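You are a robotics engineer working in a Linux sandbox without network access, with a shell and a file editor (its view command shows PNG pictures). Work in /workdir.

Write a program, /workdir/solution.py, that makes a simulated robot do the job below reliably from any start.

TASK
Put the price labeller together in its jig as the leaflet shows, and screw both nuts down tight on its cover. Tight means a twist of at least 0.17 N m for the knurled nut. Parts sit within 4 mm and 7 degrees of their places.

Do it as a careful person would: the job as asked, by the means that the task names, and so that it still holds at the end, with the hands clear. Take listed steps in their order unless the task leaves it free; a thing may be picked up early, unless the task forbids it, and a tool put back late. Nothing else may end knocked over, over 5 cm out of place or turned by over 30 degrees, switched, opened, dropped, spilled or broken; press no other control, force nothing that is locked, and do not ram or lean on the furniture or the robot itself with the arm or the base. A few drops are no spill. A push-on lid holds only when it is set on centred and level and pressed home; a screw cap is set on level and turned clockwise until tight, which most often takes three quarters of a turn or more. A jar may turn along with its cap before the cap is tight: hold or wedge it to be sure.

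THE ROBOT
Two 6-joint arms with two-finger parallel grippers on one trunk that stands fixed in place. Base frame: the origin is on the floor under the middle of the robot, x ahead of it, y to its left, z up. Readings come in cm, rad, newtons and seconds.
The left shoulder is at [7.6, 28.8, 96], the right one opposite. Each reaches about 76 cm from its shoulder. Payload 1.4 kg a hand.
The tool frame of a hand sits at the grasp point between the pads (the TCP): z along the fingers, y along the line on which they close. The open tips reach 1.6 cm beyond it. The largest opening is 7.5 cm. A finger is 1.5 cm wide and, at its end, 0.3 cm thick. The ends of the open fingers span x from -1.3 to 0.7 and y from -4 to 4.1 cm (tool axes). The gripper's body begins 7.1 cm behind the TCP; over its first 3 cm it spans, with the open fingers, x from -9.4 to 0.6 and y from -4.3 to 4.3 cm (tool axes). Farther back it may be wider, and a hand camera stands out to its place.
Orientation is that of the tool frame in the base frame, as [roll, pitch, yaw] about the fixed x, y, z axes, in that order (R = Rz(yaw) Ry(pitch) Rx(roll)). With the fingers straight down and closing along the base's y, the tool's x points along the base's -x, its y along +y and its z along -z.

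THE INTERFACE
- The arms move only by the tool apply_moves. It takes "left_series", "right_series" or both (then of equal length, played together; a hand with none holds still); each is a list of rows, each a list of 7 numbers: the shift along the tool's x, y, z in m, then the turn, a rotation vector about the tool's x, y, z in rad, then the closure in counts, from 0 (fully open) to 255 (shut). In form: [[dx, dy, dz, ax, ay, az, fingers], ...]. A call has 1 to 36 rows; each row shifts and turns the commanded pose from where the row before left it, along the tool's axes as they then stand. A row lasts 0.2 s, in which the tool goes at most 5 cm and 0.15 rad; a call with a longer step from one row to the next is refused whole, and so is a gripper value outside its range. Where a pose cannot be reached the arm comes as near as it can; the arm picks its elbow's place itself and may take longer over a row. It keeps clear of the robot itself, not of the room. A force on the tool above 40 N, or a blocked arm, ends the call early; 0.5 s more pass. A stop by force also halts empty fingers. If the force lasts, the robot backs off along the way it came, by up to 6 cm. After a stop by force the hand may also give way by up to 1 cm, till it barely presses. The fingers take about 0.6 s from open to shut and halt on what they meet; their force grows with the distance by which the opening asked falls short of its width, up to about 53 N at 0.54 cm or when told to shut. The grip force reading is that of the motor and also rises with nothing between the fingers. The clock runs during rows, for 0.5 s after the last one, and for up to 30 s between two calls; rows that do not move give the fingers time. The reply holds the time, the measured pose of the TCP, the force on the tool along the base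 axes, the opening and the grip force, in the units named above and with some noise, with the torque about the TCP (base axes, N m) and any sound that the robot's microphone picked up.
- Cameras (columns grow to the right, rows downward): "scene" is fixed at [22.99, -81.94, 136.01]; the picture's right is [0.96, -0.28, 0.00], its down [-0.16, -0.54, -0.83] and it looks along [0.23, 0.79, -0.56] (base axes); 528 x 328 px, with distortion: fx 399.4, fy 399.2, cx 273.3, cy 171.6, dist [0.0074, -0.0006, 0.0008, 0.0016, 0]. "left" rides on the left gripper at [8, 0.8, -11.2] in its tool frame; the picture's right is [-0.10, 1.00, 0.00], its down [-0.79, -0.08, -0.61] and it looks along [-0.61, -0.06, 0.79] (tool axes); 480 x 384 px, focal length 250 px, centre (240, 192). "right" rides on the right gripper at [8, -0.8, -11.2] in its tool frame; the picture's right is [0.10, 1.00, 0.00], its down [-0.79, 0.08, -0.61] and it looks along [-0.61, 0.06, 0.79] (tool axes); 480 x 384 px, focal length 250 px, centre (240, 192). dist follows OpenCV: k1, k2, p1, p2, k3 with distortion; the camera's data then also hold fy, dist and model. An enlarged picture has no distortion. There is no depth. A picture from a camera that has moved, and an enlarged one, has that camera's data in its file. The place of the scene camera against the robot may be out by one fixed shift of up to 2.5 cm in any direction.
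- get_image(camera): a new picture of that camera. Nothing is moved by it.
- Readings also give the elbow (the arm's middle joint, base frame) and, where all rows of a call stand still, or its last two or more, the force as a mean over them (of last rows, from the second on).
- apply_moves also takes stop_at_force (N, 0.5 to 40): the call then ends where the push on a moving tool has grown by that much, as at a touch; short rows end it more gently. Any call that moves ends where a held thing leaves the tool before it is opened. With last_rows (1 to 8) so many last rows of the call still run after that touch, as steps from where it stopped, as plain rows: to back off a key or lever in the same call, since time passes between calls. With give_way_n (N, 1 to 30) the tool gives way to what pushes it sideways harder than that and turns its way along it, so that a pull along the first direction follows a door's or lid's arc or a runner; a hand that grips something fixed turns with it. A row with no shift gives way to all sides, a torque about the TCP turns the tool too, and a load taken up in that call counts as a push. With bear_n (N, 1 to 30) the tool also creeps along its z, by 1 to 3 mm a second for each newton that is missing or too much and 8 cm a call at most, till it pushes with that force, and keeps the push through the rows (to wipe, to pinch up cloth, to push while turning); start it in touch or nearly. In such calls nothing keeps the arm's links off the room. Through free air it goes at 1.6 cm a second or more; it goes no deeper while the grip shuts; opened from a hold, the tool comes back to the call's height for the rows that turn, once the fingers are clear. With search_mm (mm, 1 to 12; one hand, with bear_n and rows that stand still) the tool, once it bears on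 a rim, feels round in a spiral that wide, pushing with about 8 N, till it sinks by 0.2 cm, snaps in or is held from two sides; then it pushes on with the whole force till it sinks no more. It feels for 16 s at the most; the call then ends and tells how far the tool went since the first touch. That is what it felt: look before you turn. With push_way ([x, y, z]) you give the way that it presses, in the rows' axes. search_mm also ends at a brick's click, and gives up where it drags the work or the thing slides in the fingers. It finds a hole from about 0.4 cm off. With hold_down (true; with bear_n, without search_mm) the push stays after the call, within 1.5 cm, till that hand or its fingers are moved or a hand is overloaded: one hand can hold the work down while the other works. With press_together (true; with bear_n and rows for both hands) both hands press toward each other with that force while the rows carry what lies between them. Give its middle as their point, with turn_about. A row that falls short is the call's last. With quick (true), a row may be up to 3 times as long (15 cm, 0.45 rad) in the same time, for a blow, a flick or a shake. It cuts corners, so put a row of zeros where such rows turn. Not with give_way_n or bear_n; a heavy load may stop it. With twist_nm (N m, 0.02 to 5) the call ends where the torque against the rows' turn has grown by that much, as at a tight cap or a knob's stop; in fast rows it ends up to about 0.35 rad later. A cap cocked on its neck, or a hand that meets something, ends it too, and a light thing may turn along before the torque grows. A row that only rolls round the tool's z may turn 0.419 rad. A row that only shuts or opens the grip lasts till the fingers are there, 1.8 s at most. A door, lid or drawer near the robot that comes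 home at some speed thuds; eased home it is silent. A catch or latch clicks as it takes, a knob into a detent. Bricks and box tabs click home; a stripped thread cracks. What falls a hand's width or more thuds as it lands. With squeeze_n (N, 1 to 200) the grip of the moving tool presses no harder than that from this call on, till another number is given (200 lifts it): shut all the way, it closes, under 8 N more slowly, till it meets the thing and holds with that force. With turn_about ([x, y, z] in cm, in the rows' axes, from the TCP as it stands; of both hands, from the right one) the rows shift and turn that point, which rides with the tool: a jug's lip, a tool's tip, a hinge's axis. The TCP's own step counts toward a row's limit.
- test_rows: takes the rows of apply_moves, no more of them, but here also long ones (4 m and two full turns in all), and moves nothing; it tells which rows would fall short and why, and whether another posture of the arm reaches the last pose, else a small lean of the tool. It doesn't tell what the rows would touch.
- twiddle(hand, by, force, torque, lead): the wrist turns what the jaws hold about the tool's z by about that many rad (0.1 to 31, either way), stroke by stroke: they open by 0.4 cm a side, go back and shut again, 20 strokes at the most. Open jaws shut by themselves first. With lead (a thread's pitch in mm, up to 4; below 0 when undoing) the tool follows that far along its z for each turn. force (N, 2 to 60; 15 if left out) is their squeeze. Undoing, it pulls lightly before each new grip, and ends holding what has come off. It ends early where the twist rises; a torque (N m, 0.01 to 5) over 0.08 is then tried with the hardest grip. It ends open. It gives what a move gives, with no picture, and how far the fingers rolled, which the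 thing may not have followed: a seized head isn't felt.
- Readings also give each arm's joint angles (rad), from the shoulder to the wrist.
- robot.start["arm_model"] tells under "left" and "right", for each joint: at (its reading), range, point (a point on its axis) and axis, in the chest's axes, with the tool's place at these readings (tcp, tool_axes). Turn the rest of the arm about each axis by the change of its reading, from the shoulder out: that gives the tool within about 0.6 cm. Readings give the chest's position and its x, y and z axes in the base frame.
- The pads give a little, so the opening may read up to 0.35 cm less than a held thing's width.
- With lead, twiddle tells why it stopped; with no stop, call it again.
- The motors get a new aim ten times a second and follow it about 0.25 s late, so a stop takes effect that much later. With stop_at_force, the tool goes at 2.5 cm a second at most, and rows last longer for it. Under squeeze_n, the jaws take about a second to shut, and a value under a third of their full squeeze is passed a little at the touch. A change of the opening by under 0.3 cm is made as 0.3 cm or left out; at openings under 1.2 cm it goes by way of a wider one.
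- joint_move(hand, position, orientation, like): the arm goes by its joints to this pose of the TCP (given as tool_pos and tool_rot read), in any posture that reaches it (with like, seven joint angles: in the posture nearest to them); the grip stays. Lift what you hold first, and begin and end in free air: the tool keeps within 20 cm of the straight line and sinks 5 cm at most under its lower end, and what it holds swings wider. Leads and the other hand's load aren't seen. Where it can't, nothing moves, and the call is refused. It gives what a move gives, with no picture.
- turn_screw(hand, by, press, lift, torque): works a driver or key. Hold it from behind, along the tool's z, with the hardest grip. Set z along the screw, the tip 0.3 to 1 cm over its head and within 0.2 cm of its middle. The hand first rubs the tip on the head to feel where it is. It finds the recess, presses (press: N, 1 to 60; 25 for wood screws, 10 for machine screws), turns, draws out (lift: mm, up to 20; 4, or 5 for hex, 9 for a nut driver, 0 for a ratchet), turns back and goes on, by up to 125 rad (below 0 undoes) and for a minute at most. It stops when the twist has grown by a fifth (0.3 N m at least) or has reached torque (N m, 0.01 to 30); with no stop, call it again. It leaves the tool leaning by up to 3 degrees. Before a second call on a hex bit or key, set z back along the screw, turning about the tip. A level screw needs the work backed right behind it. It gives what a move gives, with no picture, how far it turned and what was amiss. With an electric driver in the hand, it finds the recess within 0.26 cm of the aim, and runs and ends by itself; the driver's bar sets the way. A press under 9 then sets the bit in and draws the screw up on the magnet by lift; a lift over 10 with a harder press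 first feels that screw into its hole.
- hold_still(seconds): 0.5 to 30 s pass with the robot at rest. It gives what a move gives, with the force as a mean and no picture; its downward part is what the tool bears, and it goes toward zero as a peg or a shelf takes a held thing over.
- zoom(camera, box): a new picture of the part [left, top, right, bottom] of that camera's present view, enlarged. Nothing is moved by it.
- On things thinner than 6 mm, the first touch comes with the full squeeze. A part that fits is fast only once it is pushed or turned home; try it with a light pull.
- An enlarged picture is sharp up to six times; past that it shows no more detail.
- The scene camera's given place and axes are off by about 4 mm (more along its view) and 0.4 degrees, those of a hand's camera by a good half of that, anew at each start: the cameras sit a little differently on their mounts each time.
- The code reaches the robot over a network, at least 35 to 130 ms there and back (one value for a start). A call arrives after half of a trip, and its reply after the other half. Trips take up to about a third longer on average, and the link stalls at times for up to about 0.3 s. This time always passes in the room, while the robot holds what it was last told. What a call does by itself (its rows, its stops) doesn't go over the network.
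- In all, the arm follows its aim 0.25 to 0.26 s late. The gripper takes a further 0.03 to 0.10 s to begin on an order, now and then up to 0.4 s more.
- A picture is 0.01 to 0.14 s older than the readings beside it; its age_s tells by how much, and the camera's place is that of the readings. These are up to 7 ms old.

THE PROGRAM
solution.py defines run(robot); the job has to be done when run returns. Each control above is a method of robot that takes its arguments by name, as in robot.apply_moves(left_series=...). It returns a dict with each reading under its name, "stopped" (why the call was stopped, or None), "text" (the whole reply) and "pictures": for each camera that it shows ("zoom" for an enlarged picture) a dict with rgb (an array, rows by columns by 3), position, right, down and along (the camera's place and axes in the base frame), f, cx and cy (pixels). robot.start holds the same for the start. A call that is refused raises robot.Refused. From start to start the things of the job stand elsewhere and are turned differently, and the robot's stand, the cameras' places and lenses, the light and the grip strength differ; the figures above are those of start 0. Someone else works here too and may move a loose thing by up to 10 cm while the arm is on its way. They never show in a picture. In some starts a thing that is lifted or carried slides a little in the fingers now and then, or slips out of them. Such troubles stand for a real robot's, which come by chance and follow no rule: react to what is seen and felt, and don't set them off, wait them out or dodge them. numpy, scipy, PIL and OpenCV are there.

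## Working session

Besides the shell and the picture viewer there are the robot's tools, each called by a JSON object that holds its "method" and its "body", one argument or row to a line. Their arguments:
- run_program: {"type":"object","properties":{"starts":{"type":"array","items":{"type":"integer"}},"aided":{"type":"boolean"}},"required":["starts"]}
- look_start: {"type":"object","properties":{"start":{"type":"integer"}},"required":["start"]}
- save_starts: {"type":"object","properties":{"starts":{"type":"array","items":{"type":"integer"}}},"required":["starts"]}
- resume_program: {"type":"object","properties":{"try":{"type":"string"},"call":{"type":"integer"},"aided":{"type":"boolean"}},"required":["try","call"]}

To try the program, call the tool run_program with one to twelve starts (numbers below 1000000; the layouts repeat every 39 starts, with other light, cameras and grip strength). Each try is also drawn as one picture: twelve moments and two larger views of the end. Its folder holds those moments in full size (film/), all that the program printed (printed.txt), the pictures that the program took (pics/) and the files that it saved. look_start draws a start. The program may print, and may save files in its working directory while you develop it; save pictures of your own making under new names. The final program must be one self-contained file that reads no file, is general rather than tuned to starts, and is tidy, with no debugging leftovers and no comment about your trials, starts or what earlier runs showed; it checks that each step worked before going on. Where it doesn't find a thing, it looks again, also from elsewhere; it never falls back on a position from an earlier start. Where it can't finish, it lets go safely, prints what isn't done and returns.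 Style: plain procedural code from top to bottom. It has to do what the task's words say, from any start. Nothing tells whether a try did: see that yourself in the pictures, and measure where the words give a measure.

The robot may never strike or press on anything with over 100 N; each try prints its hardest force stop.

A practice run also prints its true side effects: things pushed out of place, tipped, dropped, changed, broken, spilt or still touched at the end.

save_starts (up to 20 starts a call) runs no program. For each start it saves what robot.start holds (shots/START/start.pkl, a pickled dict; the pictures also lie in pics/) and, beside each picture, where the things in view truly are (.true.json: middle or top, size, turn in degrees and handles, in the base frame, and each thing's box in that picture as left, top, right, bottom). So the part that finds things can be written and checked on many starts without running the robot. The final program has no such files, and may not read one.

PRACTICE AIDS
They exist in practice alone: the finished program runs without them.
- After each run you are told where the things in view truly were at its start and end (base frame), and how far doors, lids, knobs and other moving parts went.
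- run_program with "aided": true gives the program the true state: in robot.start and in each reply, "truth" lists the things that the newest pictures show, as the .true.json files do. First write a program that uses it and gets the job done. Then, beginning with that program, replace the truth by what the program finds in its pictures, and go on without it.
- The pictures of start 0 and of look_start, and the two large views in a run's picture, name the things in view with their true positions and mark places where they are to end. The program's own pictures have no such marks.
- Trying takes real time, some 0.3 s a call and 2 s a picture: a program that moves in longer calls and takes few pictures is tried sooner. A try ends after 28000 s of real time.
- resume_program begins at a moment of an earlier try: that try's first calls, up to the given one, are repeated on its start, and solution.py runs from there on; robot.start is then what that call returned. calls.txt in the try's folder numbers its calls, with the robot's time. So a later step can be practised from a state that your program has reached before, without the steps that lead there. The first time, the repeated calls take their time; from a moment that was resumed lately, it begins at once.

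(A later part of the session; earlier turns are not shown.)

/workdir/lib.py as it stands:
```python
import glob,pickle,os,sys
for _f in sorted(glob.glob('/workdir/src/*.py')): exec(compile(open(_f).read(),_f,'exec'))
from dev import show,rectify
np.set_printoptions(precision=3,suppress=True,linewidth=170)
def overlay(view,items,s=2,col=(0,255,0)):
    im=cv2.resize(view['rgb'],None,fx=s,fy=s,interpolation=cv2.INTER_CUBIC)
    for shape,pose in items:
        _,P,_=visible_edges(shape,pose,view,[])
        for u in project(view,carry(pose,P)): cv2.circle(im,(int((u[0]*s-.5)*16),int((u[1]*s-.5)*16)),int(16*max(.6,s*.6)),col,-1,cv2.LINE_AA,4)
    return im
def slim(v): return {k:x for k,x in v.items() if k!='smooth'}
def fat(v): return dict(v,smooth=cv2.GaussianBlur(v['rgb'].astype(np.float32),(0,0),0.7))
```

View /tmp/a.png

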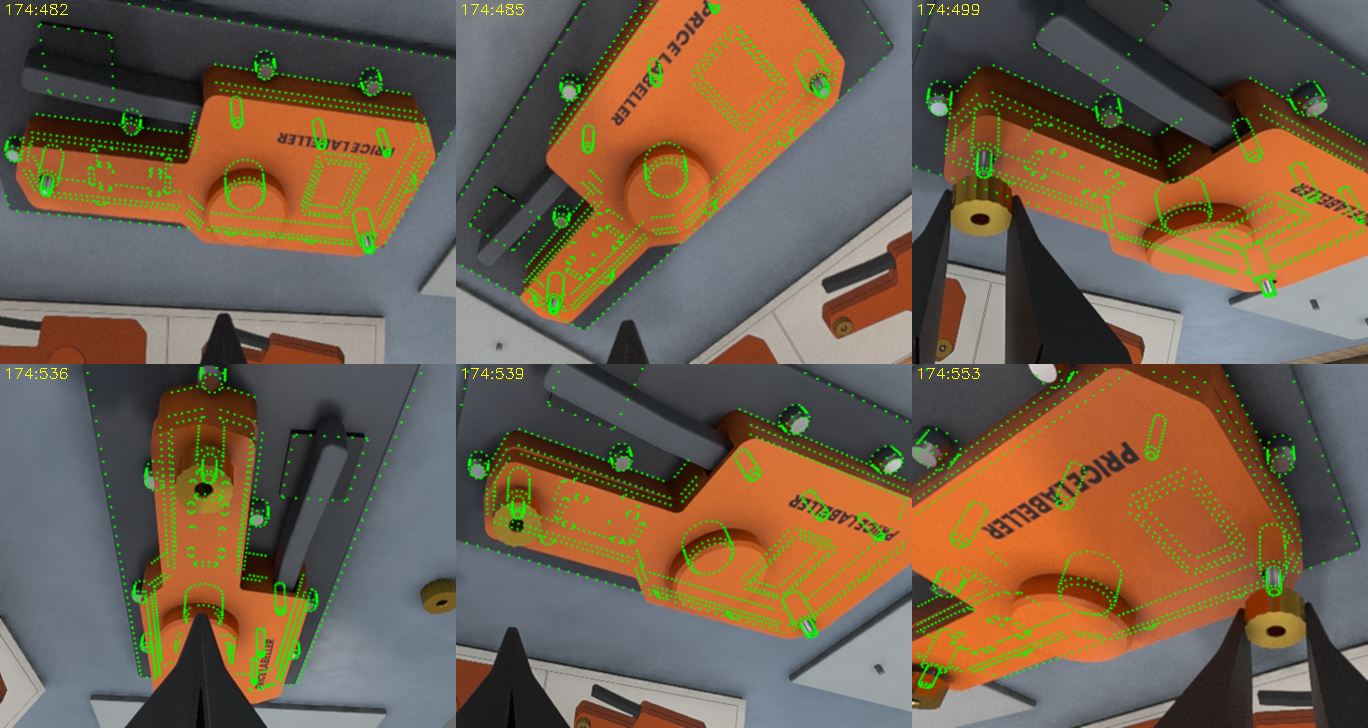

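```bash
cd /workdir; sed -n 1,330p src/f_find.py
```

```text
# ---------------------------------------------------------------- recognising the parts

def ramp(value, low, high):
    return np.clip((value - low) / (high - low), 0, 1)


def coils(view, point):
    """How much each pixel looks like the close turns of the spring, if these are as far away as the point."""
    per_cm = view["f"] / np.linalg.norm(point - view["pose"][:3, 3])
    light = np.log(view["smooth"].mean(2) + 25)
    brush = cv2.getStructuringElement(cv2.MORPH_ELLIPSE, (2 * int(0.19 * per_cm) + 3,) * 2)
    stripes = cv2.morphologyEx(light, cv2.MORPH_CLOSE, brush) - cv2.morphologyEx(light, cv2.MORPH_OPEN, brush)
    stripes = cv2.morphologyEx(cv2.morphologyEx(stripes, cv2.MORPH_OPEN, brush), cv2.MORPH_CLOSE, brush)
    return cv2.GaussianBlur(ramp(stripes, 0.08, 0.3), (0, 0), 0.03 * per_cm)


def colours(view, point):
    """How much each pixel looks like each colour, against the picture's own greys."""
    if "colours" not in view:
        red, green, blue = np.moveaxis(np.log(view["smooth"] + 4), 2, 0)
        warm, cool, light = red - green, blue - green, np.log(view["smooth"].mean(2) + 4)
        free = view["free"] >= min(0.99, view["free"].max())
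        greys = (np.abs(warm) < 0.35) & (np.abs(cool) < 0.35) & free
        light = light - np.log(np.median(view["smooth"].max(2)[free]) + 4)
        if greys.sum() > 500:
            warm, cool = warm - np.median(warm[greys]), cool - np.median(cool[greys])
        neutral = ramp(np.maximum(np.abs(warm), np.abs(cool)), 0.35, 0.22)
        coil = coils(view, point)
        view["colours"] = {
            "blue": ramp(cool - warm, 0.35, 0.6) * ramp(warm, -0.05, -0.2),
            "purple": ramp(cool, 0.25, 0.45) * ramp(warm, 0.05, 0.2),
            "yellow": ramp(cool, -0.4, -0.6) * ramp(warm, 0.55, 0.42),
            "orange": ramp(warm, 0.3, 0.45) * ramp(cool, -0.2, -0.4),
            "brown": ramp(warm - cool, 0.1, 0.3), "pale": neutral * ramp(light, -0.15, 0.1),
            "dark": neutral * ramp(light, -0.3, -0.6), "grey": neutral * ramp(light, 0.05, -0.25),
            "coil": coil * neutral, "plain": 1 - coil, "glare": ramp(view["smooth"][..., :2].min(2), 220, 238)}
    return view["colours"]


def plan_layers(view, middle, half, per_cm):
    """Edges (by direction) and colours as seen from above, at a few heights over the table."""
    layers = []
    for height in TABLE + 0.4 + 0.8 * np.arange(4):
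        steps = (np.arange(2 * int(half * per_cm) + 1) - int(half * per_cm)) / per_cm
        x, y = np.meshgrid(middle[0] + steps, middle[1] + steps, indexing="ij")
        pixels = project(view, np.dstack([x, y, 0 * x + height]))
        soft = cv2.GaussianBlur(view["smooth"], (0, 0), 0.3 * view["f"] / per_cm / (view["pose"][2, 3] - TABLE))
        seen = (in_picture(view, pixels, 3) & (sample(view["free"], pixels) > 0.99)).astype(np.float32)
        rgb = sample(soft, pixels)
        down, across = np.gradient(rgb, axis=(0, 1))
        change = np.array([np.linalg.norm(np.cos(angle) * down + np.sin(angle) * across, axis=2)
                           for angle in np.arange(8) * np.pi / 8], np.float32)
        change = np.maximum(change - 0.7 * np.roll(change, 4, axis=0), 0)
        edges = ndimage.grey_dilation(change / (change + 0.035 * rgb.max(2) + 1.5), size=(1, 2, 2)) * 0.6 \
            + 0.4 * change / (change + 0.035 * rgb.max(2) + 1.5)
        maps = dict(enumerate(edges))
        maps.update({name: sample(image, pixels) for name, image in colours(view, middle).items()})
        # Brass looks white where it mirrors the light.
        maps["yellow"] = np.maximum(maps["yellow"], 0.8 * maps["glare"])
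        layers.append({"height": height, "maps": {key: (image - 0.2) * seen + 0.2 for key, image in maps.items()}})
    return layers


def gathered(layers, eye, middle, points, keys, per_cm, reach):
    """The mean of the named maps at the points, for every shift of up to so many pixels."""
    total, size = 0.0, len(layers[0]["maps"][0])
    for point, key in zip(points, keys):
        layer = layers[int(np.clip(round((point[2] - layers[0]["height"]) / 0.8), 0, len(layers) - 1))]
        on_layer = point + (point - eye) * (layer["height"] - point[2]) / (point[2] - eye[2])
        row, column = np.clip(np.rint((on_layer - middle)[:2] * per_cm).astype(int) + size // 2 - reach,
                              0, size - 2 * reach - 1)
        total = total + layer["maps"][key][row:row + 2 * reach + 1, column:column + 2 * reach + 1]
    return total / len(points)


def paints(shape, pose, eye):
    """The shape's colours with their points: that of its body, then marks that it may hide or turn from the light."""
    own_eye, found = carry(inverse(pose), eye), {}
    for name, points in shape["paint"].items():
        if found and "rod" not in shape:
            shaded = name == "pale" and pose[2, 2] < 0.5
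            points = points[~(hidden(points, own_eye, shape["solids"]) | shaded)]
        found[name] = carry(pose, points)
    return found


def match(layers, view, shape, poses, middle, half, per_cm):
    """For each pose, the level shift that fits the picture best: (score, shifted pose), the best first."""
    eye, reach, found = view["pose"][:3, 3], int(half * per_cm), []
    for pose in poses:
        score = np.ones((2 * reach + 1,) * 2, np.float32)
        for name, points in paints(shape, pose, eye).items():
            keys = [name] * len(points)
            score *= gathered(layers, eye, middle, points, keys, per_cm, reach) ** 0.7 if keys else 0.8
        if score.max() < 0.4:
            continue
        if "rod" not in shape:
            own_eye = carry(inverse(pose), eye)
            points, tangents = outline(shape, own_eye)
            some = np.flatnonzero(~hidden(points, own_eye, shape["solids"]))
            some = some[np.linspace(0, len(some) - 1, min(len(some), 60)).astype(int)]
            points = carry(pose, points[some])
            normals = np.cross(points - eye, tangents[some] @ pose[:3, :3].T)
            keys = np.rint(np.arctan2(normals[:, 1], normals[:, 0]) * 8 / np.pi).astype(int) % 8
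            score *= gathered(layers, eye, middle, points, keys, per_cm, reach) / 0.7
        row, column = np.unravel_index(score.argmax(), score.shape)
        found.append((score.max(), shifted(pose, np.array([row - reach, column - reach, 0]) / per_cm)))
    return sorted(found, key=lambda entry: -entry[0])


def middle_of(kind, pose):
    points = SHAPES[kind]["points"]
    return carry(pose, (points.min(0) + points.max(0)) / 2)


def size_of(kind):
    return np.linalg.norm(np.ptp(SHAPES[kind]["points"], axis=0)[:2]) / 2


def resting_poses(kind, middle):
    """The ways in which the part may lie on this point."""
    ways = {"print head": [((angle, 0, 0), 24) for angle in (0, 1.57, -1.57, 2.29, -2.29)]
            + [((0, angle, 0), 18) for angle in (1.57, -1.57, -2.85)],
            "lever": [((0, angle, 0), 72) for angle in (0, np.pi, 1.57, -1.57)],
            "cover": [((0, 0, 0), 120), ((0, 0.45, 0), 60), ((0, -0.45, 0), 60)],
            "spring": [((0, 0, 0), 24), ((0.3, 0, 0), 24)],
            "nut": [((0, 0, 0), 1), ((0.7, 0, 0), 8), ((1.57, 0, 0), 12)]}
    poses = []
    for way, count in ways.get(kind, [((0, 0, 0), 1), ((1.57, 0, 0), 12)]):
        for yaw in np.arange(count) * 2 * np.pi / count:
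            pose = flat(0, 0, 0, yaw) @ frame(rotation=turn(way))
            lowest = carry(pose, SHAPES[kind]["points"])[:, 2].min()
            poses.append(shifted(pose, np.r_[(middle - middle_of(kind, pose))[:2], middle[2] - lowest]))
    return poses


def guesses(view, kinds, middle, half, per_cm=5):
    """Rough poses of parts of these kinds within so far of the point: (score, kind, pose)."""
    layers = plan_layers(view, middle, half + max(map(size_of, kinds)) + 2, per_cm)
    return [(score, kind, pose) for kind in kinds
            for score, pose in match(layers, view, SHAPES[kind], resting_poses(kind, middle), middle, half, per_cm)]


def fit_part(kind, pose, views, spread, reach, blockers=(), axes=np.eye(3), pivot=None):
    """The part's pose in the views, and how well its edges bear it out."""
    shape, middle = SHAPES[kind], middle_of(kind, pose)
    if "rod" in shape:
        views = [dict(view, smooth=np.dstack([colours(view, middle)["coil"] * 150] * 3)) for view in views]
    pivot = middle if pivot is None else pivot
    pose, score, count = fit_shape(shape, pose, views, spread, reach, pivot, blockers, axes)
    return pose, score * (count > 12)


def coloured(kind, pose, views, blockers):
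    """How well the colours in the views bear out the part at this pose."""
    shares = {name: [] for name in SHAPES[kind]["paint"]}
    for view in views:
        eye = view["pose"][:3, 3]
        for name, points in paints(SHAPES[kind], pose, eye).items():
            covered = hidden(points, eye, view["blockers"] + blockers, 0.1)
            points = points[in_picture(view, project(view, points)) & ~covered]
            if len(points):
                shares[name] += list(sample(colours(view, middle_of(kind, pose))[name], project(view, points)[None])[0])
    return np.prod([min(1.0, 2 * np.mean(seen)) if seen else 0.95 for seen in shares.values()])


def wire_edges(eye):
    """The contour of the spring's wire that the eye sees, with weights: the end turns count more, and one more turn
    at either end counts against."""
    radius, wire, eye = 0.52, 0.08, eye - 0.6 * UP
    angle = np.linspace(-15 * np.pi, 15 * np.pi, 255)
    climb = COIL_PITCH / (2 * np.pi)
    middles = np.c_[radius * np.cos(angle), climb * angle, -radius * np.sin(angle)]
    tangents = unit(np.c_[-radius * np.sin(angle), climb + 0 * angle, -radius * np.cos(angle)])
    sides = np.cross(tangents, unit(eye - middles))
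    points = np.vstack([middles + wire * unit(sides), middles - wire * unit(sides)])
    weights = np.tile(np.array([1, 2.5, 0, -2.5])[np.searchsorted((11, 13, 13.2), np.abs(angle) / np.pi)], 2)
    steps = np.arange(-2.4, 2.4, 0.04)
    x, y, z = np.moveaxis(points[:, None] + unit(eye - points)[:, None] * steps[:, None], 2, 0)
    off, out = wrapped(y - climb * np.arctan2(-z, x), COIL_PITCH), np.hypot(x, z) - radius
    within = np.abs(y - off) < 6.5 * COIL_PITCH
    covered = np.where(weights < 0, (within & (out < wire + 0.05)).any(1),
                       (within & (np.hypot(out, off) < 0.85 * wire) & (steps > 0.1)).any(1))
    keep = ~covered & np.tile(np.linalg.norm(sides, axis=1) > 0.5, 2)
    return points[keep] + 0.6 * UP, np.tile(tangents, (2, 1))[keep], weights[keep]


def edge_maps(view, per_cm):
    """How strong the picture's edges are, across each of twelve directions."""
    soft = cv2.GaussianBlur(view["smooth"], (0, 0), max(0.3, 0.018 * per_cm))
    down, across = np.gradient(soft, axis=(0, 1))
    change = np.array([np.linalg.norm(np.cos(angle) * across + np.sin(angle) * down, axis=2)
                       for angle in np.arange(12) * np.pi / 12], np.float32) * max(2, 0.06 * per_cm)
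    return np.maximum(change - 0.5 * np.roll(change, 6, axis=0), 0) / (change + 0.24 * soft.max(2) + 8)


def wire_terms(view, pose, pivot, blockers):
    """Pixels, directions and weights of the wire's contour, and how steps of the pose move the pixels."""
    eye = view["pose"][:3, 3]
    points, tangents, weights = wire_edges(carry(inverse(pose), eye))
    weights = weights * ~hidden(carry(pose, points), eye, view["blockers"] + list(blockers), 0.05)
    pixels, normals, _ = edge_terms(view, pose, points, tangents, pivot)
    moves = np.dstack([project(view, carry(nudged(pose, 0.01 * step, pivot), points)) - pixels for step in np.eye(6)])
    return (pixels, np.rint(np.arctan2(normals[:, 1], normals[:, 0]) * 12 / np.pi).astype(int) % 12,
            weights / max(60, weights[weights > 0].sum()), moves / 0.01)


def wire_scores(maps, terms, steps):
    pixels, directions, weights, moves = terms
    at = (pixels[..., None] + moves @ steps.T).astype(int)
    return weights @ maps[directions[:, None], at[:, 1].clip(0, maps.shape[1] - 1), at[:, 0].clip(0, maps.shape[2] - 1)]


def fit_coils(pose, view, spread, blockers, axes, pivot):
    """Lay the spring's wire on the picture by a random search, for each way in which it may be rolled."""
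    maps = edge_maps(view, view["f"] / np.linalg.norm(pivot - view["pose"][:3, 3]))
    random, scale, starts, found = np.random.default_rng(0), (np.kron(np.eye(2), axes) * spread).T, [], []
    for roll in np.arange(16) * np.pi / 8:
        turned = pose @ spun("spring", (0, roll, 0))
        steps = random.standard_normal((6000, 6)) * random.choice((0.6, 1, 1.5, 2.5), (6000, 1))
        scores = wire_scores(maps, wire_terms(view, turned, pivot, blockers), steps @ scale)
        starts += [(scores[k], turned, steps[k]) for k in np.argsort(-scores)[:3]]
    for _, turned, first in sorted(starts, key=lambda start: -start[0])[:24]:
        start = nudged(turned, first @ scale, pivot)
        terms = wire_terms(view, start, pivot, blockers)
        mean, variance = np.zeros(6), np.diag(np.minimum(1, np.repeat([0.06, 0.03], 3) / spread) ** 2)
        for _ in range(6):
            steps = random.multivariate_normal(mean, variance, 250)
            scores = wire_scores(maps, terms, steps @ scale) - 0.008 * np.log1p((steps + first) ** 2).sum(1)
            best = steps[np.argsort(-scores)[:20]]
            mean, variance = best.mean(0), 1.3 * np.cov(best.T) + 0.03 * variance
        found.append((np.sort(scores)[-10:].mean(), nudged(start, mean @ scale, pivot)))
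    score, best = max(found, key=lambda entry: entry[0])
    slant = np.cross(pose[:3, 1], best[:3, 1])
    middle = middle_of("spring", pose)
    return nudged(pose, np.r_[middle_of("spring", best) - middle, slant], middle), min(1.0, 1.7 * score)


def sight_weights(view, point, along=0.1):
    """A view tells far better where a point is across its line of sight than along it."""
    sight = unit(point - view["pose"][:3, 3])
    return np.eye(3) - (1 - along) * np.outer(sight, sight)


def refine_spring(pose, views, blockers):
    """Fit the wire in each view, and meet the lines of sight to both ends. Gives score and pose."""
    middle = middle_of("spring", pose)
    fits = [fit_coils(pose, view, np.array([0.1, 0.15, 0.15, 0.08, 0.001, 0.04]), blockers,
                      upright("spring", pose)[:3, :3], middle) for view in views]
    weights = [sight_weights(view, middle, 0.05) for view in views]
    pulls = [sum(weight @ carry(fit[0], (0, y, 0.6)) for weight, fit in zip(weights, fits)) for y in (-2, 2)]
    ends = [np.linalg.solve(sum(weights), pull) for pull in pulls]
    step = np.r_[(ends[0] + ends[1]) / 2 - middle, np.cross(pose[:3, 1], unit(ends[1] - ends[0]))]
    return np.mean([fit[1] for fit in fits]), upright("spring", nudged(pose, step, middle))


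def unlike(kind, pose, other):
    """Distance and angle between two poses of a part, but for what its symmetry hides."""
    distance = np.linalg.norm(middle_of(kind, pose) - middle_of(kind, other))
    if kind in ROUND or kind == "spring":
        axis = 1 if kind == "spring" else 2
        return distance, np.arccos(min(1.0, abs(pose[:3, axis] @ other[:3, axis])))
    return distance, np.linalg.norm(difference(pose, other)[3:])


def spun(kind, vector):
    """A turn of a part about its middle, in its own frame."""
    return nudged(np.eye(4), np.r_[0, 0, 0, vector], middle_of(kind, np.eye(4)))


def upright(kind, pose):
    """Of the poses that a part's symmetry makes alike, the most upright one. A nut's two faces only look alike."""
    if kind == "spring":
        return pose @ spun(kind, (0, np.arctan2(pose[2, 0], pose[2, 2]), 0))
    if kind in ROUND:
        pose = pose @ spun(kind, (np.pi * (pose[2, 2] < 0 and kind != "nut"), 0, 0))
        return pose @ spun(kind, (0, 0, np.arctan2(pose[2, 1], pose[2, 0])))
    return pose


def likeliest_head(fits, views, tilt, blockers):
    """The print head's block fits its outline four ways. The right one also explains the edges of knob and label,
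    and has no knob below what it lies on."""
    def evidence(fit):
        score, pose = fit
        edges = sum(len(visible_edges(SHAPES["print head"], pose, view, [])[0]) for view in views)
        buried = pose[2, 2] < -0.8 and pose[2, 0] < 0.1
        return (score - 0.45 - 0.15 * buried) * edges

    for _ in range(2):
        block = max(fits, key=lambda fit: fit[0])[1]
        alike = [block @ nudged(np.eye(4), np.r_[0, 0, 0, np.pi * axis], 0.8 * UP) for axis in np.eye(3)]
        fits = fits + [refine("print head", pose, views, tilt, blockers) for pose in alike]
    return max(fits, key=evidence)


def identify(kind, rough, views, blockers):
    """The best pose of the part near a rough one in views from two sides. Gives score and pose."""
    foot = np.r_[middle_of(kind, rough)[:2], carry(rough, SHAPES[kind]["points"])[:, 2].min()]
    found = [entry for view in views for entry in guesses(view, [kind], foot, 2.5, 8 if size_of(kind) < 5 else 4)]
    starts = [rough]
    for _, _, pose in sorted(found, key=lambda entry: -entry[0]):
        if len(starts) < 6 and all(np.any(np.array(unlike(kind, pose, other)) > (0.5, 0.28)) for other in starts):
            starts.append(pose)
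    tilt = min(0.15, 0.7 / size_of(kind))
    fits = [refine(kind, pose, views, tilt, blockers) for pose in starts]
    best = likeliest_head(fits, views, tilt, blockers) if kind == "print head" else max(fits, key=lambda fit: fit[0])
    for rolls, enough in (((0, 1), 1.0), ((0.22, 0.78, 1.22, 1.78), 0.8)) if kind == "lever" else ():
        if 0.35 < best[0] < enough:
            alike = [best[1] @ spun(kind, np.pi * ends * UP) @ spun(kind, np.pi * roll * unit(np.array([0.1, 1, 0])))
                     for ends in (0, 1) for roll in rolls]
            best = max(best, *(refine(kind, pose, views, tilt, blockers) for pose in alike), key=lambda entry: entry[0])
    # A nut's faces look alike: it counts as lying as it did, or the right way up if it has fallen over since.
    if kind == "nut" and best[1][:3, 2] @ (rough[:3, 2] if abs(best[1][:3, 2] @ rough[:3, 2]) > 0.5 else UP) < 0:
        best = best[0], upright(kind, best[1] @ spun(kind, (np.pi, 0, 0)))
    return best


def refine(kind, pose, views, tilt, blockers):
    """Fit a rough pose to views whose places disagree a little, and meet the lines of sight. Gives score and pose."""
    pose, score = fit_part(kind, pose, views, [0.3, 0.3, 0.4, tilt, tilt, tilt], 0.7, blockers)
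    for reach in (0.45, 0.2):
        middle, weights, pulls, agreed = middle_of(kind, pose), np.zeros((3, 3)), np.zeros(3), []
        for view in views:
            weight = sight_weights(view, middle)
            single = fit_part(kind, pose, [view], [0.08, 0.2, 0.2, tilt / 8, tilt / 8, tilt / 8], reach, blockers,
                              np.linalg.eigh(weight)[1])[0]
            shift = middle_of(kind, single) - middle
            weights, pulls = weights + weight, pulls + weight @ shift
```

```bash
cd /workdir; sed -n 330,580p src/f_find.py
```

```text
            weights, pulls = weights + weight, pulls + weight @ shift
            agreed.append(dict(view, pose=shifted(view["pose"], -shift)))
        pose = fit_part(kind, pose, agreed, [0.05, 0.05, 0.05, tilt, tilt, tilt], reach, blockers)[0]
        pose = shifted(pose, np.linalg.solve(weights, pulls))
    if kind == "spring":
        return refine_spring(pose, views, blockers)
    score = np.mean([fit_part(kind, pose, [view], np.repeat([0.2, tilt / 4], 3), 0.4, blockers)[1] for view in views])
    pose = upright(kind, pose)
    return score * coloured(kind, pose, views, blockers) * (1 - 0.04 * lean(pose) * (kind != "print head")), pose


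def rested(things, kind, pose):
    """The pose made level and set on the table or board, where it nearly is."""
    axis = np.argmax(np.abs(pose[2, :3]))
    skew = np.cross(pose[:3, axis] * np.sign(pose[2, axis]), UP)
    if np.linalg.norm(skew) < min(0.09, 0.25 / size_of(kind)):
        pose = nudged(pose, np.r_[0, 0, 0, skew], middle_of(kind, pose))
    drop = min(point[2] - support(things, point) for point in carry(pose, SHAPES[kind]["points"]))
    return shifted(pose, -drop * UP) if abs(drop) < 0.6 else pose


# ---------------------------------------------------------------- looking over the table

WINDOWS = ((8, 3), (10, 21), (24, 22), (24, 38), (10, 38), (-3, 38), (-18, 38), (-18, 21), (-3, 20), (-17, 4))
SIDE_VIEWS = (((0.7, 0), (-0.7, 0.35)), ((-0.8, 0), (0.6, 0.35)), ((1.1, 0.1), (-0.2, 0.2)))
SURE, FAIR = 0.68, 0.6
TABLE_EDGE = 26.0


def around(point, half):
    return point + np.array([(x, y, z) for x in (-half, half) for y in (-half, half) for z in (-1, 1)])


def take_turn(scene, arm):
    """Get the other arm out of this one's way."""
    for other in scene["arms"]:
        if other is not arm and not other["parked"] and other["load"] is None:
            park(other)
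    arm["parked"] = False
    return arm


def arm_near(scene, point):
    """The arm on the point's side of the jig, with its fingers shut so that they hide little."""
    arm = take_turn(scene, scene["arms"][int(point[1] < 0.5 * scene["jig"][1, 3])])
    if arm["closure"] < 255:
        set_fingers(arm, 0)
    return arm


def look_from(arm, target, distance, aside, pitch, half=None, shown=None):
    """A picture of the surroundings of the target, or None if the arm finds no place for it."""
    pose = viewpoint(arm, target, distance, aside, pitch, shown)
    if pose is None or swing(arm, pose):
        return None
    return look(arm, None if half is None else around(target, half))


def find_furniture(scene):
    """Add the leaflet's stand and the two boards to the things."""
    jig = scene["jig"]
    for aside in (0, 0.4, -0.4):
        view = look_from(arm_near(scene, carry(jig, (14, -20, 0))), carry(jig, (14, 0, 1)), 42, aside, -0.15)
        fits = [fit_shape(LEAFLET, jig @ flat(18, y, 0, yaw), [view], [1.5, 2, 0.1, 0.003, 0.003, 0.07], 3)
                for y in (-4, 0, 4) for yaw in (-0.17, 0, 0.17) if view is not None]
        pose, score, _ = max(fits, key=lambda fit: fit[1], default=(None, 0, 0))
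        if score > 0.75:
            put(scene["leaflet"], pose)
            break
    for shape, side in zip(BOARDS[::-1], (-1, 1)):
        middle = carry(jig, (-3, 30 * side, 0))
        for aside in (0, 0.4, -0.4):
            view = look_from(arm_near(scene, middle), middle, 42, aside, -0.15, 22)
            if view is not None:
                poses = [flat(*middle, yaw) for yaw in np.radians(np.arange(-16, 17, 2))]
                pose = match(plan_layers(view, middle, 28, 2), view, shape, poses, middle, 9, 2)[0][1]
                pose, score, _ = fit_shape(shape, pose, [view], [0.5, 0.5, 0.1, 0.004, 0.004, 0.03], 0.8)
                if score > 0.5:
                    scene["things"].append(new_thing("board", shape, flat(*pose[:2, 3], TABLE, heading(pose))))
                    break


def windows(scene):
    """Middles of patches that cover the table around the jig."""
    middles = [carry(scene["jig"], (x, y * side, 0.4)) for side in (1, -1) for x, y in WINDOWS]
    return [np.r_[max(middle[0], 27), middle[1:]] for middle in middles]


def overlook(scene, arm, middle, aside, pitch, walls):
    """The pose that shows most of the patch around this point, preferably from this side."""
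    points = middle + np.array([(x, y, 0) for x in np.linspace(-11, 11, 9) for y in np.linspace(-11, 11, 9)])
    points, best = points[points[:, 0] > scene["jig"][0, 3] - TABLE_EDGE], (-np.inf, None)
    for more in (0, 0.4, -0.4, 0.8, -0.8, 1.2, -1.2, 1.6, -1.6):
        pose = viewpoint(arm, middle, 35, aside + more, pitch)
        if pose is not None and len(points):
            view = eye_of(arm, pose)
            shown = np.all(np.abs(project(view, points) / view["centre"] - 1) < 0.97, 1)
            shown &= ~hidden(points, view["pose"][:3, 3], walls + placed(hand_shape(0.0)["solids"][:-1], pose), 0.25)
            best = max(best, (shown.mean() - 0.06 * abs(more), pose), key=lambda entry: entry[0])
    return best[1]


def scan(scene, middle, kinds, aside=0.0, pitch=-0.15):
    """Note what looks like a part of these kinds in the patch around this point."""
    arm, walls = arm_near(scene, middle), screens(scene["things"])
    pose = overlook(scene, arm, middle, aside, pitch, walls)
    if pose is None or swing(arm, pose):
        return
    for large in (False, True):
        wanted = [kind for kind in kinds if (size_of(kind) > 5) == large]
        if wanted:
            view = look(arm, around(middle, 22 if large else 11))
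            scene["guesses"] += [
                guess for guess in guesses(view, wanted, middle, 12, 4 if large else 5)
                if guess[0] > 0.5 and not hidden(middle_of(*guess[1:])[None], view["pose"][:3, 3], walls, 0.3)[0]]


def on_jig(scene, point, margin=0.0):
    return np.all(np.abs(carry(inverse(scene["jig"]), point)[:2]) - margin < (7.2, 14.2))


def is_phantom(scene, kind, pose):
    """The jig's dark edges can pass for the lever or the print head, but at a pose in which these could not rest."""
    middle, points = middle_of(kind, pose), carry(pose, SHAPES[kind]["points"])
    gaps = clearances(points, scene["case"]["solids"])
    if kind == "lever":
        unheld = 0.5 < lean(pose) < 2.6 and not (middle[2] > TABLE + RIM and on_jig(scene, middle, -2.5))
    else:
        unheld = gaps.min() > 0.6 and points[:, 2].min() > TABLE + 2
    return unheld or np.mean(gaps < -0.3) > 0.1


def taken(scene, part, pose):
    """Whether another thing, the jig or the table's edge explains what was seen at this pose."""
    middle = middle_of(part["kind"], pose)
    solids = [solid for thing in others(scene["things"], part) if thing["kind"] in (*SHAPES, "goods", "leaflet")
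              for solid in thing["solids"]]
    if middle[0] < scene["jig"][0, 3] - TABLE_EDGE + 1 or on_jig(scene, middle) and not part["handled"]:
        return True
    if part["kind"] == "lever" and on_jig(scene, middle, 0.8):
        return is_phantom(scene, "lever", pose)
    if part["kind"] == "print head" and on_jig(scene, middle, 2) and is_phantom(scene, "print head", pose):
        return True
    if part["kind"] == "cover" and np.all(np.array(unlike("cover", pose, scene["jig"] @ part["seat"])) < (2.5, 0.2)):
        return pose[2, 3] < TABLE + RIM - 0.3
    return clearance(middle[None], solids) < 0.1


def blockers_of(scene, part):
    """What may hide some of this part."""
    return [solid for thing in others(scene["things"], part) if thing["kind"] in (*SHAPES, "case", "hand", "shelf")
            for solid in thing["solids"]]


def sight_jig(scene, arm, lift=None):
    """Where the case is by this arm's reckoning in its present posture; it may have been lifted by so much."""
    jig, shape, parts = scene["jig"], CASE, [part for part in scene["parts"] if part["found"]]
    for cover in [part for part in parts if part["kind"] == "cover" and part["done"]]:
        shape, parts = joined(CASE, cover["shape"], inverse(jig) @ cover["pose"]), others(parts, cover)
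    blockers = [solid for part in parts for solid in part["solids"]]
    if arm["load"] is not None:
        blockers += placed(arm["load"]["shape"]["solids"], tool(arm) @ arm["held"])
    view = look(arm, case_corners(jig))
    starts = [(jig, 0.004)] + ([] if lift is None else [(shifted(jig, lift), 0.03)])
    fits = [fit_shape(shape, start, [view], np.repeat([0.15, tilt], 3), 0.5, tool(arm)[:3, 3], blockers)
            for start, tilt in starts]
    pose, score, count = max(fits, key=lambda fit: fit[1])
    scene["case missed"] = scene["case missed"] + 1 if score < 0.42 else 0
    if scene["case missed"] > 6:
        scene["case missed"] = 0
        raise LookupError("the case is no longer seen in its jig")
    return pose if score >= 0.42 and count > 60 else jig


def examine(scene, part, pose, least):
    """Look closely from two sides for the part near this pose. Tells whether it is there, and notes how it lies."""
    kind = part["kind"]
    middle, size = middle_of(kind, pose), size_of(kind)
    arm, views, shown = arm_near(scene, middle), [], carry(pose, part["shape"]["points"][::5])
    part["looks"] += 1
    for aside, pitch in SIDE_VIEWS[part["looks"] % len(SIDE_VIEWS)]:
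        view = look_from(arm, middle, 21 if size < 8 else 32, aside, pitch, size + 1.5, shown)
        if view is not None and on_jig(scene, middle):
            view["pose"] = scene["jig"] @ inverse(sight_jig(scene, arm)) @ view["pose"]
        views += [] if view is None else [view]
    score, pose = identify(kind, pose, views, blockers_of(scene, part)) if views else (0, None)
    mishaps = sum(np.linalg.norm(at[:3, 3] - middle) < size + 2 for arm in scene["arms"] for at in arm["mishaps"])
    if score < np.clip(0.4 + 0.1 * mishaps, least, 0.8) or taken(scene, part, pose):
        part["blanks"].append(middle)
        return False
    note(scene, part, pose if on_jig(scene, middle) else rested(scene["things"], kind, pose))
    return True


def note(scene, part, pose):
    """Enter where the part is, or that this is not known."""
    scene["things"][:] = others(scene["things"], part) + ([] if pose is None else [put(part, pose)])
    part["found"] = pose is not None


def promise(scene, part, score, pose):
    """A guess's score, less where looks were in vain, and at the jig, whose edges look like the lever's."""
    middle = middle_of(part["kind"], pose)
    blanks = sum(np.linalg.norm(middle - blank) < 3 for blank in part["blanks"])
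    return score - 0.15 * blanks - 0.25 * (part["kind"] == "lever" and on_jig(scene, middle, 2.5))


def confirm(scene, part, hope, least):
    """Examine the guesses for this part that promise more than the hope, the best first, until one is borne out."""
    kind = part["kind"]
    for _ in range(4):
        likely = [(promise(scene, part, score, pose), pose) for score, other, pose in scene["guesses"] if other == kind]
        likely = [guess for guess in likely if guess[0] > hope and not taken(scene, part, guess[1])]
        if not likely:
            break
        pose = max(likely, key=lambda guess: guess[0])[1]
        scene["guesses"] = [guess for guess in scene["guesses"]
                            if guess[1] != kind or unlike(kind, pose, guess[2])[0] > 2]
        if examine(scene, part, pose, least):
            return True
    return False


def search(scene, part, near):
    """Find a part that is not where it was, beginning around this point."""
    note(scene, part, None)
    scene["guesses"], part["blanks"] = [], []
    near, middles = np.r_[near[:2], TABLE + 0.4], windows(scene)
    if part["handled"]:
        middles += [carry(scene["jig"], (0, y, z)) for y in (-5, 5) for z in (FLOOR + 0.3, RIM + 0.9)]
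    for aside, pitch, least in ((0.0, -0.15, SURE), (0.6, 0.2, SURE), (0.6, -0.15, FAIR), (-0.6, 0.2, FAIR),
                                (-0.6, -0.15, FAIR)):
        for middle in [near] + sorted(middles, key=lambda middle: np.linalg.norm(middle - near)):
            scan(scene, middle, [part["kind"]], aside, pitch)
            if confirm(scene, part, *((0.55, FAIR) if middle is near else (0.75, least))):
                return True
        if confirm(scene, part, 0.5, least):
            return True
    return False


def survey(scene):
    """Find the parts, those with telling colours first."""
    for middle in windows(scene):
        scan(scene, middle, list(SHAPES))
    for part in sorted(scene["parts"], key=lambda part: part["kind"] in ("print head", "lever", "spring")):
        confirm(scene, part, 0.5, SURE)
```

```bash
cd /workdir; grep -h "DONE cover" runs/05[012]_*/log.txt runs/04[5-9]_*/log.txt 2>/dev/null | awk '{print $4}' | tr '\n' ' '; echo; grep -h "VERDICT" runs/05[012]_*/log.txt runs/04[5-9]_*/log.txt 2>/dev/null| grep -o "cover [0-9]*" | sort | uniq -c; grep -h "STROKES" runs/05[012]_*/log.txt runs/04[5-9]_*/log.txt 2>/dev/null| sed -E 's/.*STROKES //; s/ \[\(.*//' | sort | uniq -c | sort -k1 -n -r | head -40; grep -h "identify cover" runs/05[012]_*/log.txt | grep -E "\(-?0\.[0-9],-?0\.[0-9],4" | awk '{print $4}' | sort | tr '\n' ' '
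```

```text
(0.6,-1.3,0.3) (-0.4,1.5,0.4) (-0.8,-0.1,0.1) (-0.5,0.4,0.9) (0.1,-0.3,0.5) (-0.2,1.5,0.2) (-1.0,0.2,0.7) (-0.8,-2.1,0.3) (-0.9,-0.5,1.0) (-0.2,-0.8,0.3) (0.6,-0.4,0.3) (-0.4,-0.7,0.2) (-0.0,-1.2,0.3) (0.2,0.2,0.7) (1.0,-0.8,0.3) (-0.6,-1.4,0.5) (0.1,0.0,0.5) (-0.7,1.0,0.4) (0.1,1.2,0.8) (-0.3,-0.1,0.5) (0.0,-0.4,0.7) (0.8,-1.5,-0.7) (-0.6,0.2,0.5) (0.9,0.2,0.2) (-0.8,-1.5,0.4) (-2.5,-0.6,2.5) (0.2,0.5,0.5) (-0.7,-0.9,0.4) (0.8,0.6,0.4) (-0.5,-0.4,0.6) (-0.5,-0.6,0.0) (0.1,-1.3,0.3) (-0.3,-0.3,0.3) (0.3,0.5,0.2) (0.6,-0.7,0.3) (-0.7,0.2,0.1) (0.1,0.6,0.5) (0.2,-0.6,-0.0) (0.9,0.5,0.4) (0.8,-1.6,1.3) (-0.9,1.0,0.4) (-1.0,0.9,0.9) 
     12 cover 0
     30 cover 1
      1 cover 306
      1 cover 310
      1 cover 311
      2 cover 319
      2 cover 321
      1 cover 331
      3 cover 342
      1 cover 349
      1 cover 350
      1 cover 367
     24 ('left', 'pitch 10 span 2.4')
     20 ('right', 'pitch 10 span 2.4')
      5 ('right', 'pitch 25 span 2.4')
      5 ('left', 'pitch 15 span 2.4')
      3 ('right', 'pitch 20 span 2.4')
      3 ('right', 'pitch 15 span 2.4')
      2 ('right', 'pitch 50 span 2.0')
      2 ('right', 'pitch 35 span 2.2')
      2 ('left', 'pitch 50 span 2.2')
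      2 ('left', 'pitch 50 span 2.0')
      2 ('left', 'pitch 45 span 1.8')
      2 ('left', 'pitch 40 span 2.2')
      2 ('left', 'pitch 40 span 2.0')
      2 ('left', 'pitch 30 span 2.4')
      2 ('left', 'pitch 20 span 2.4')
      1 None
      1 ('right', 'pitch 30 span 2.2')
      1 ('right', 'pitch 15 span 2.3')
      1 ('left', 'pitch 45 span 2.0')
      1 ('left', 'pitch 45 span 1.9')
      1 ('left', 'pitch 20 span 2.3')
0.74 0.74 0.75 0.75 0.76 0.77 0.77 0.77 0.78 0.78 0.79 0.80 0.80 0.81 0.81 0.81 0.81 0.81 0.82 0.82 0.82 0.82 0.82 0.82 0.82 0.83 0.83 0.84 0.84 0.84 0.85 0.85 0.85 0.85 0.85 0.85 0.86 0.86 0.86 0.86 0.87 0.87 0.87 0.87 0.88 0.89 0.89 0.89 0.89 0.89 0.90 0.90 0.91 0.93 0.93 
```

```bash
cd /workdir; export OMP_NUM_THREADS=1 OPENBLAS_NUM_THREADS=1; python vv.py -s 0.95 52:166:275,281,282,293,320,321
```

```text
(no output)
```

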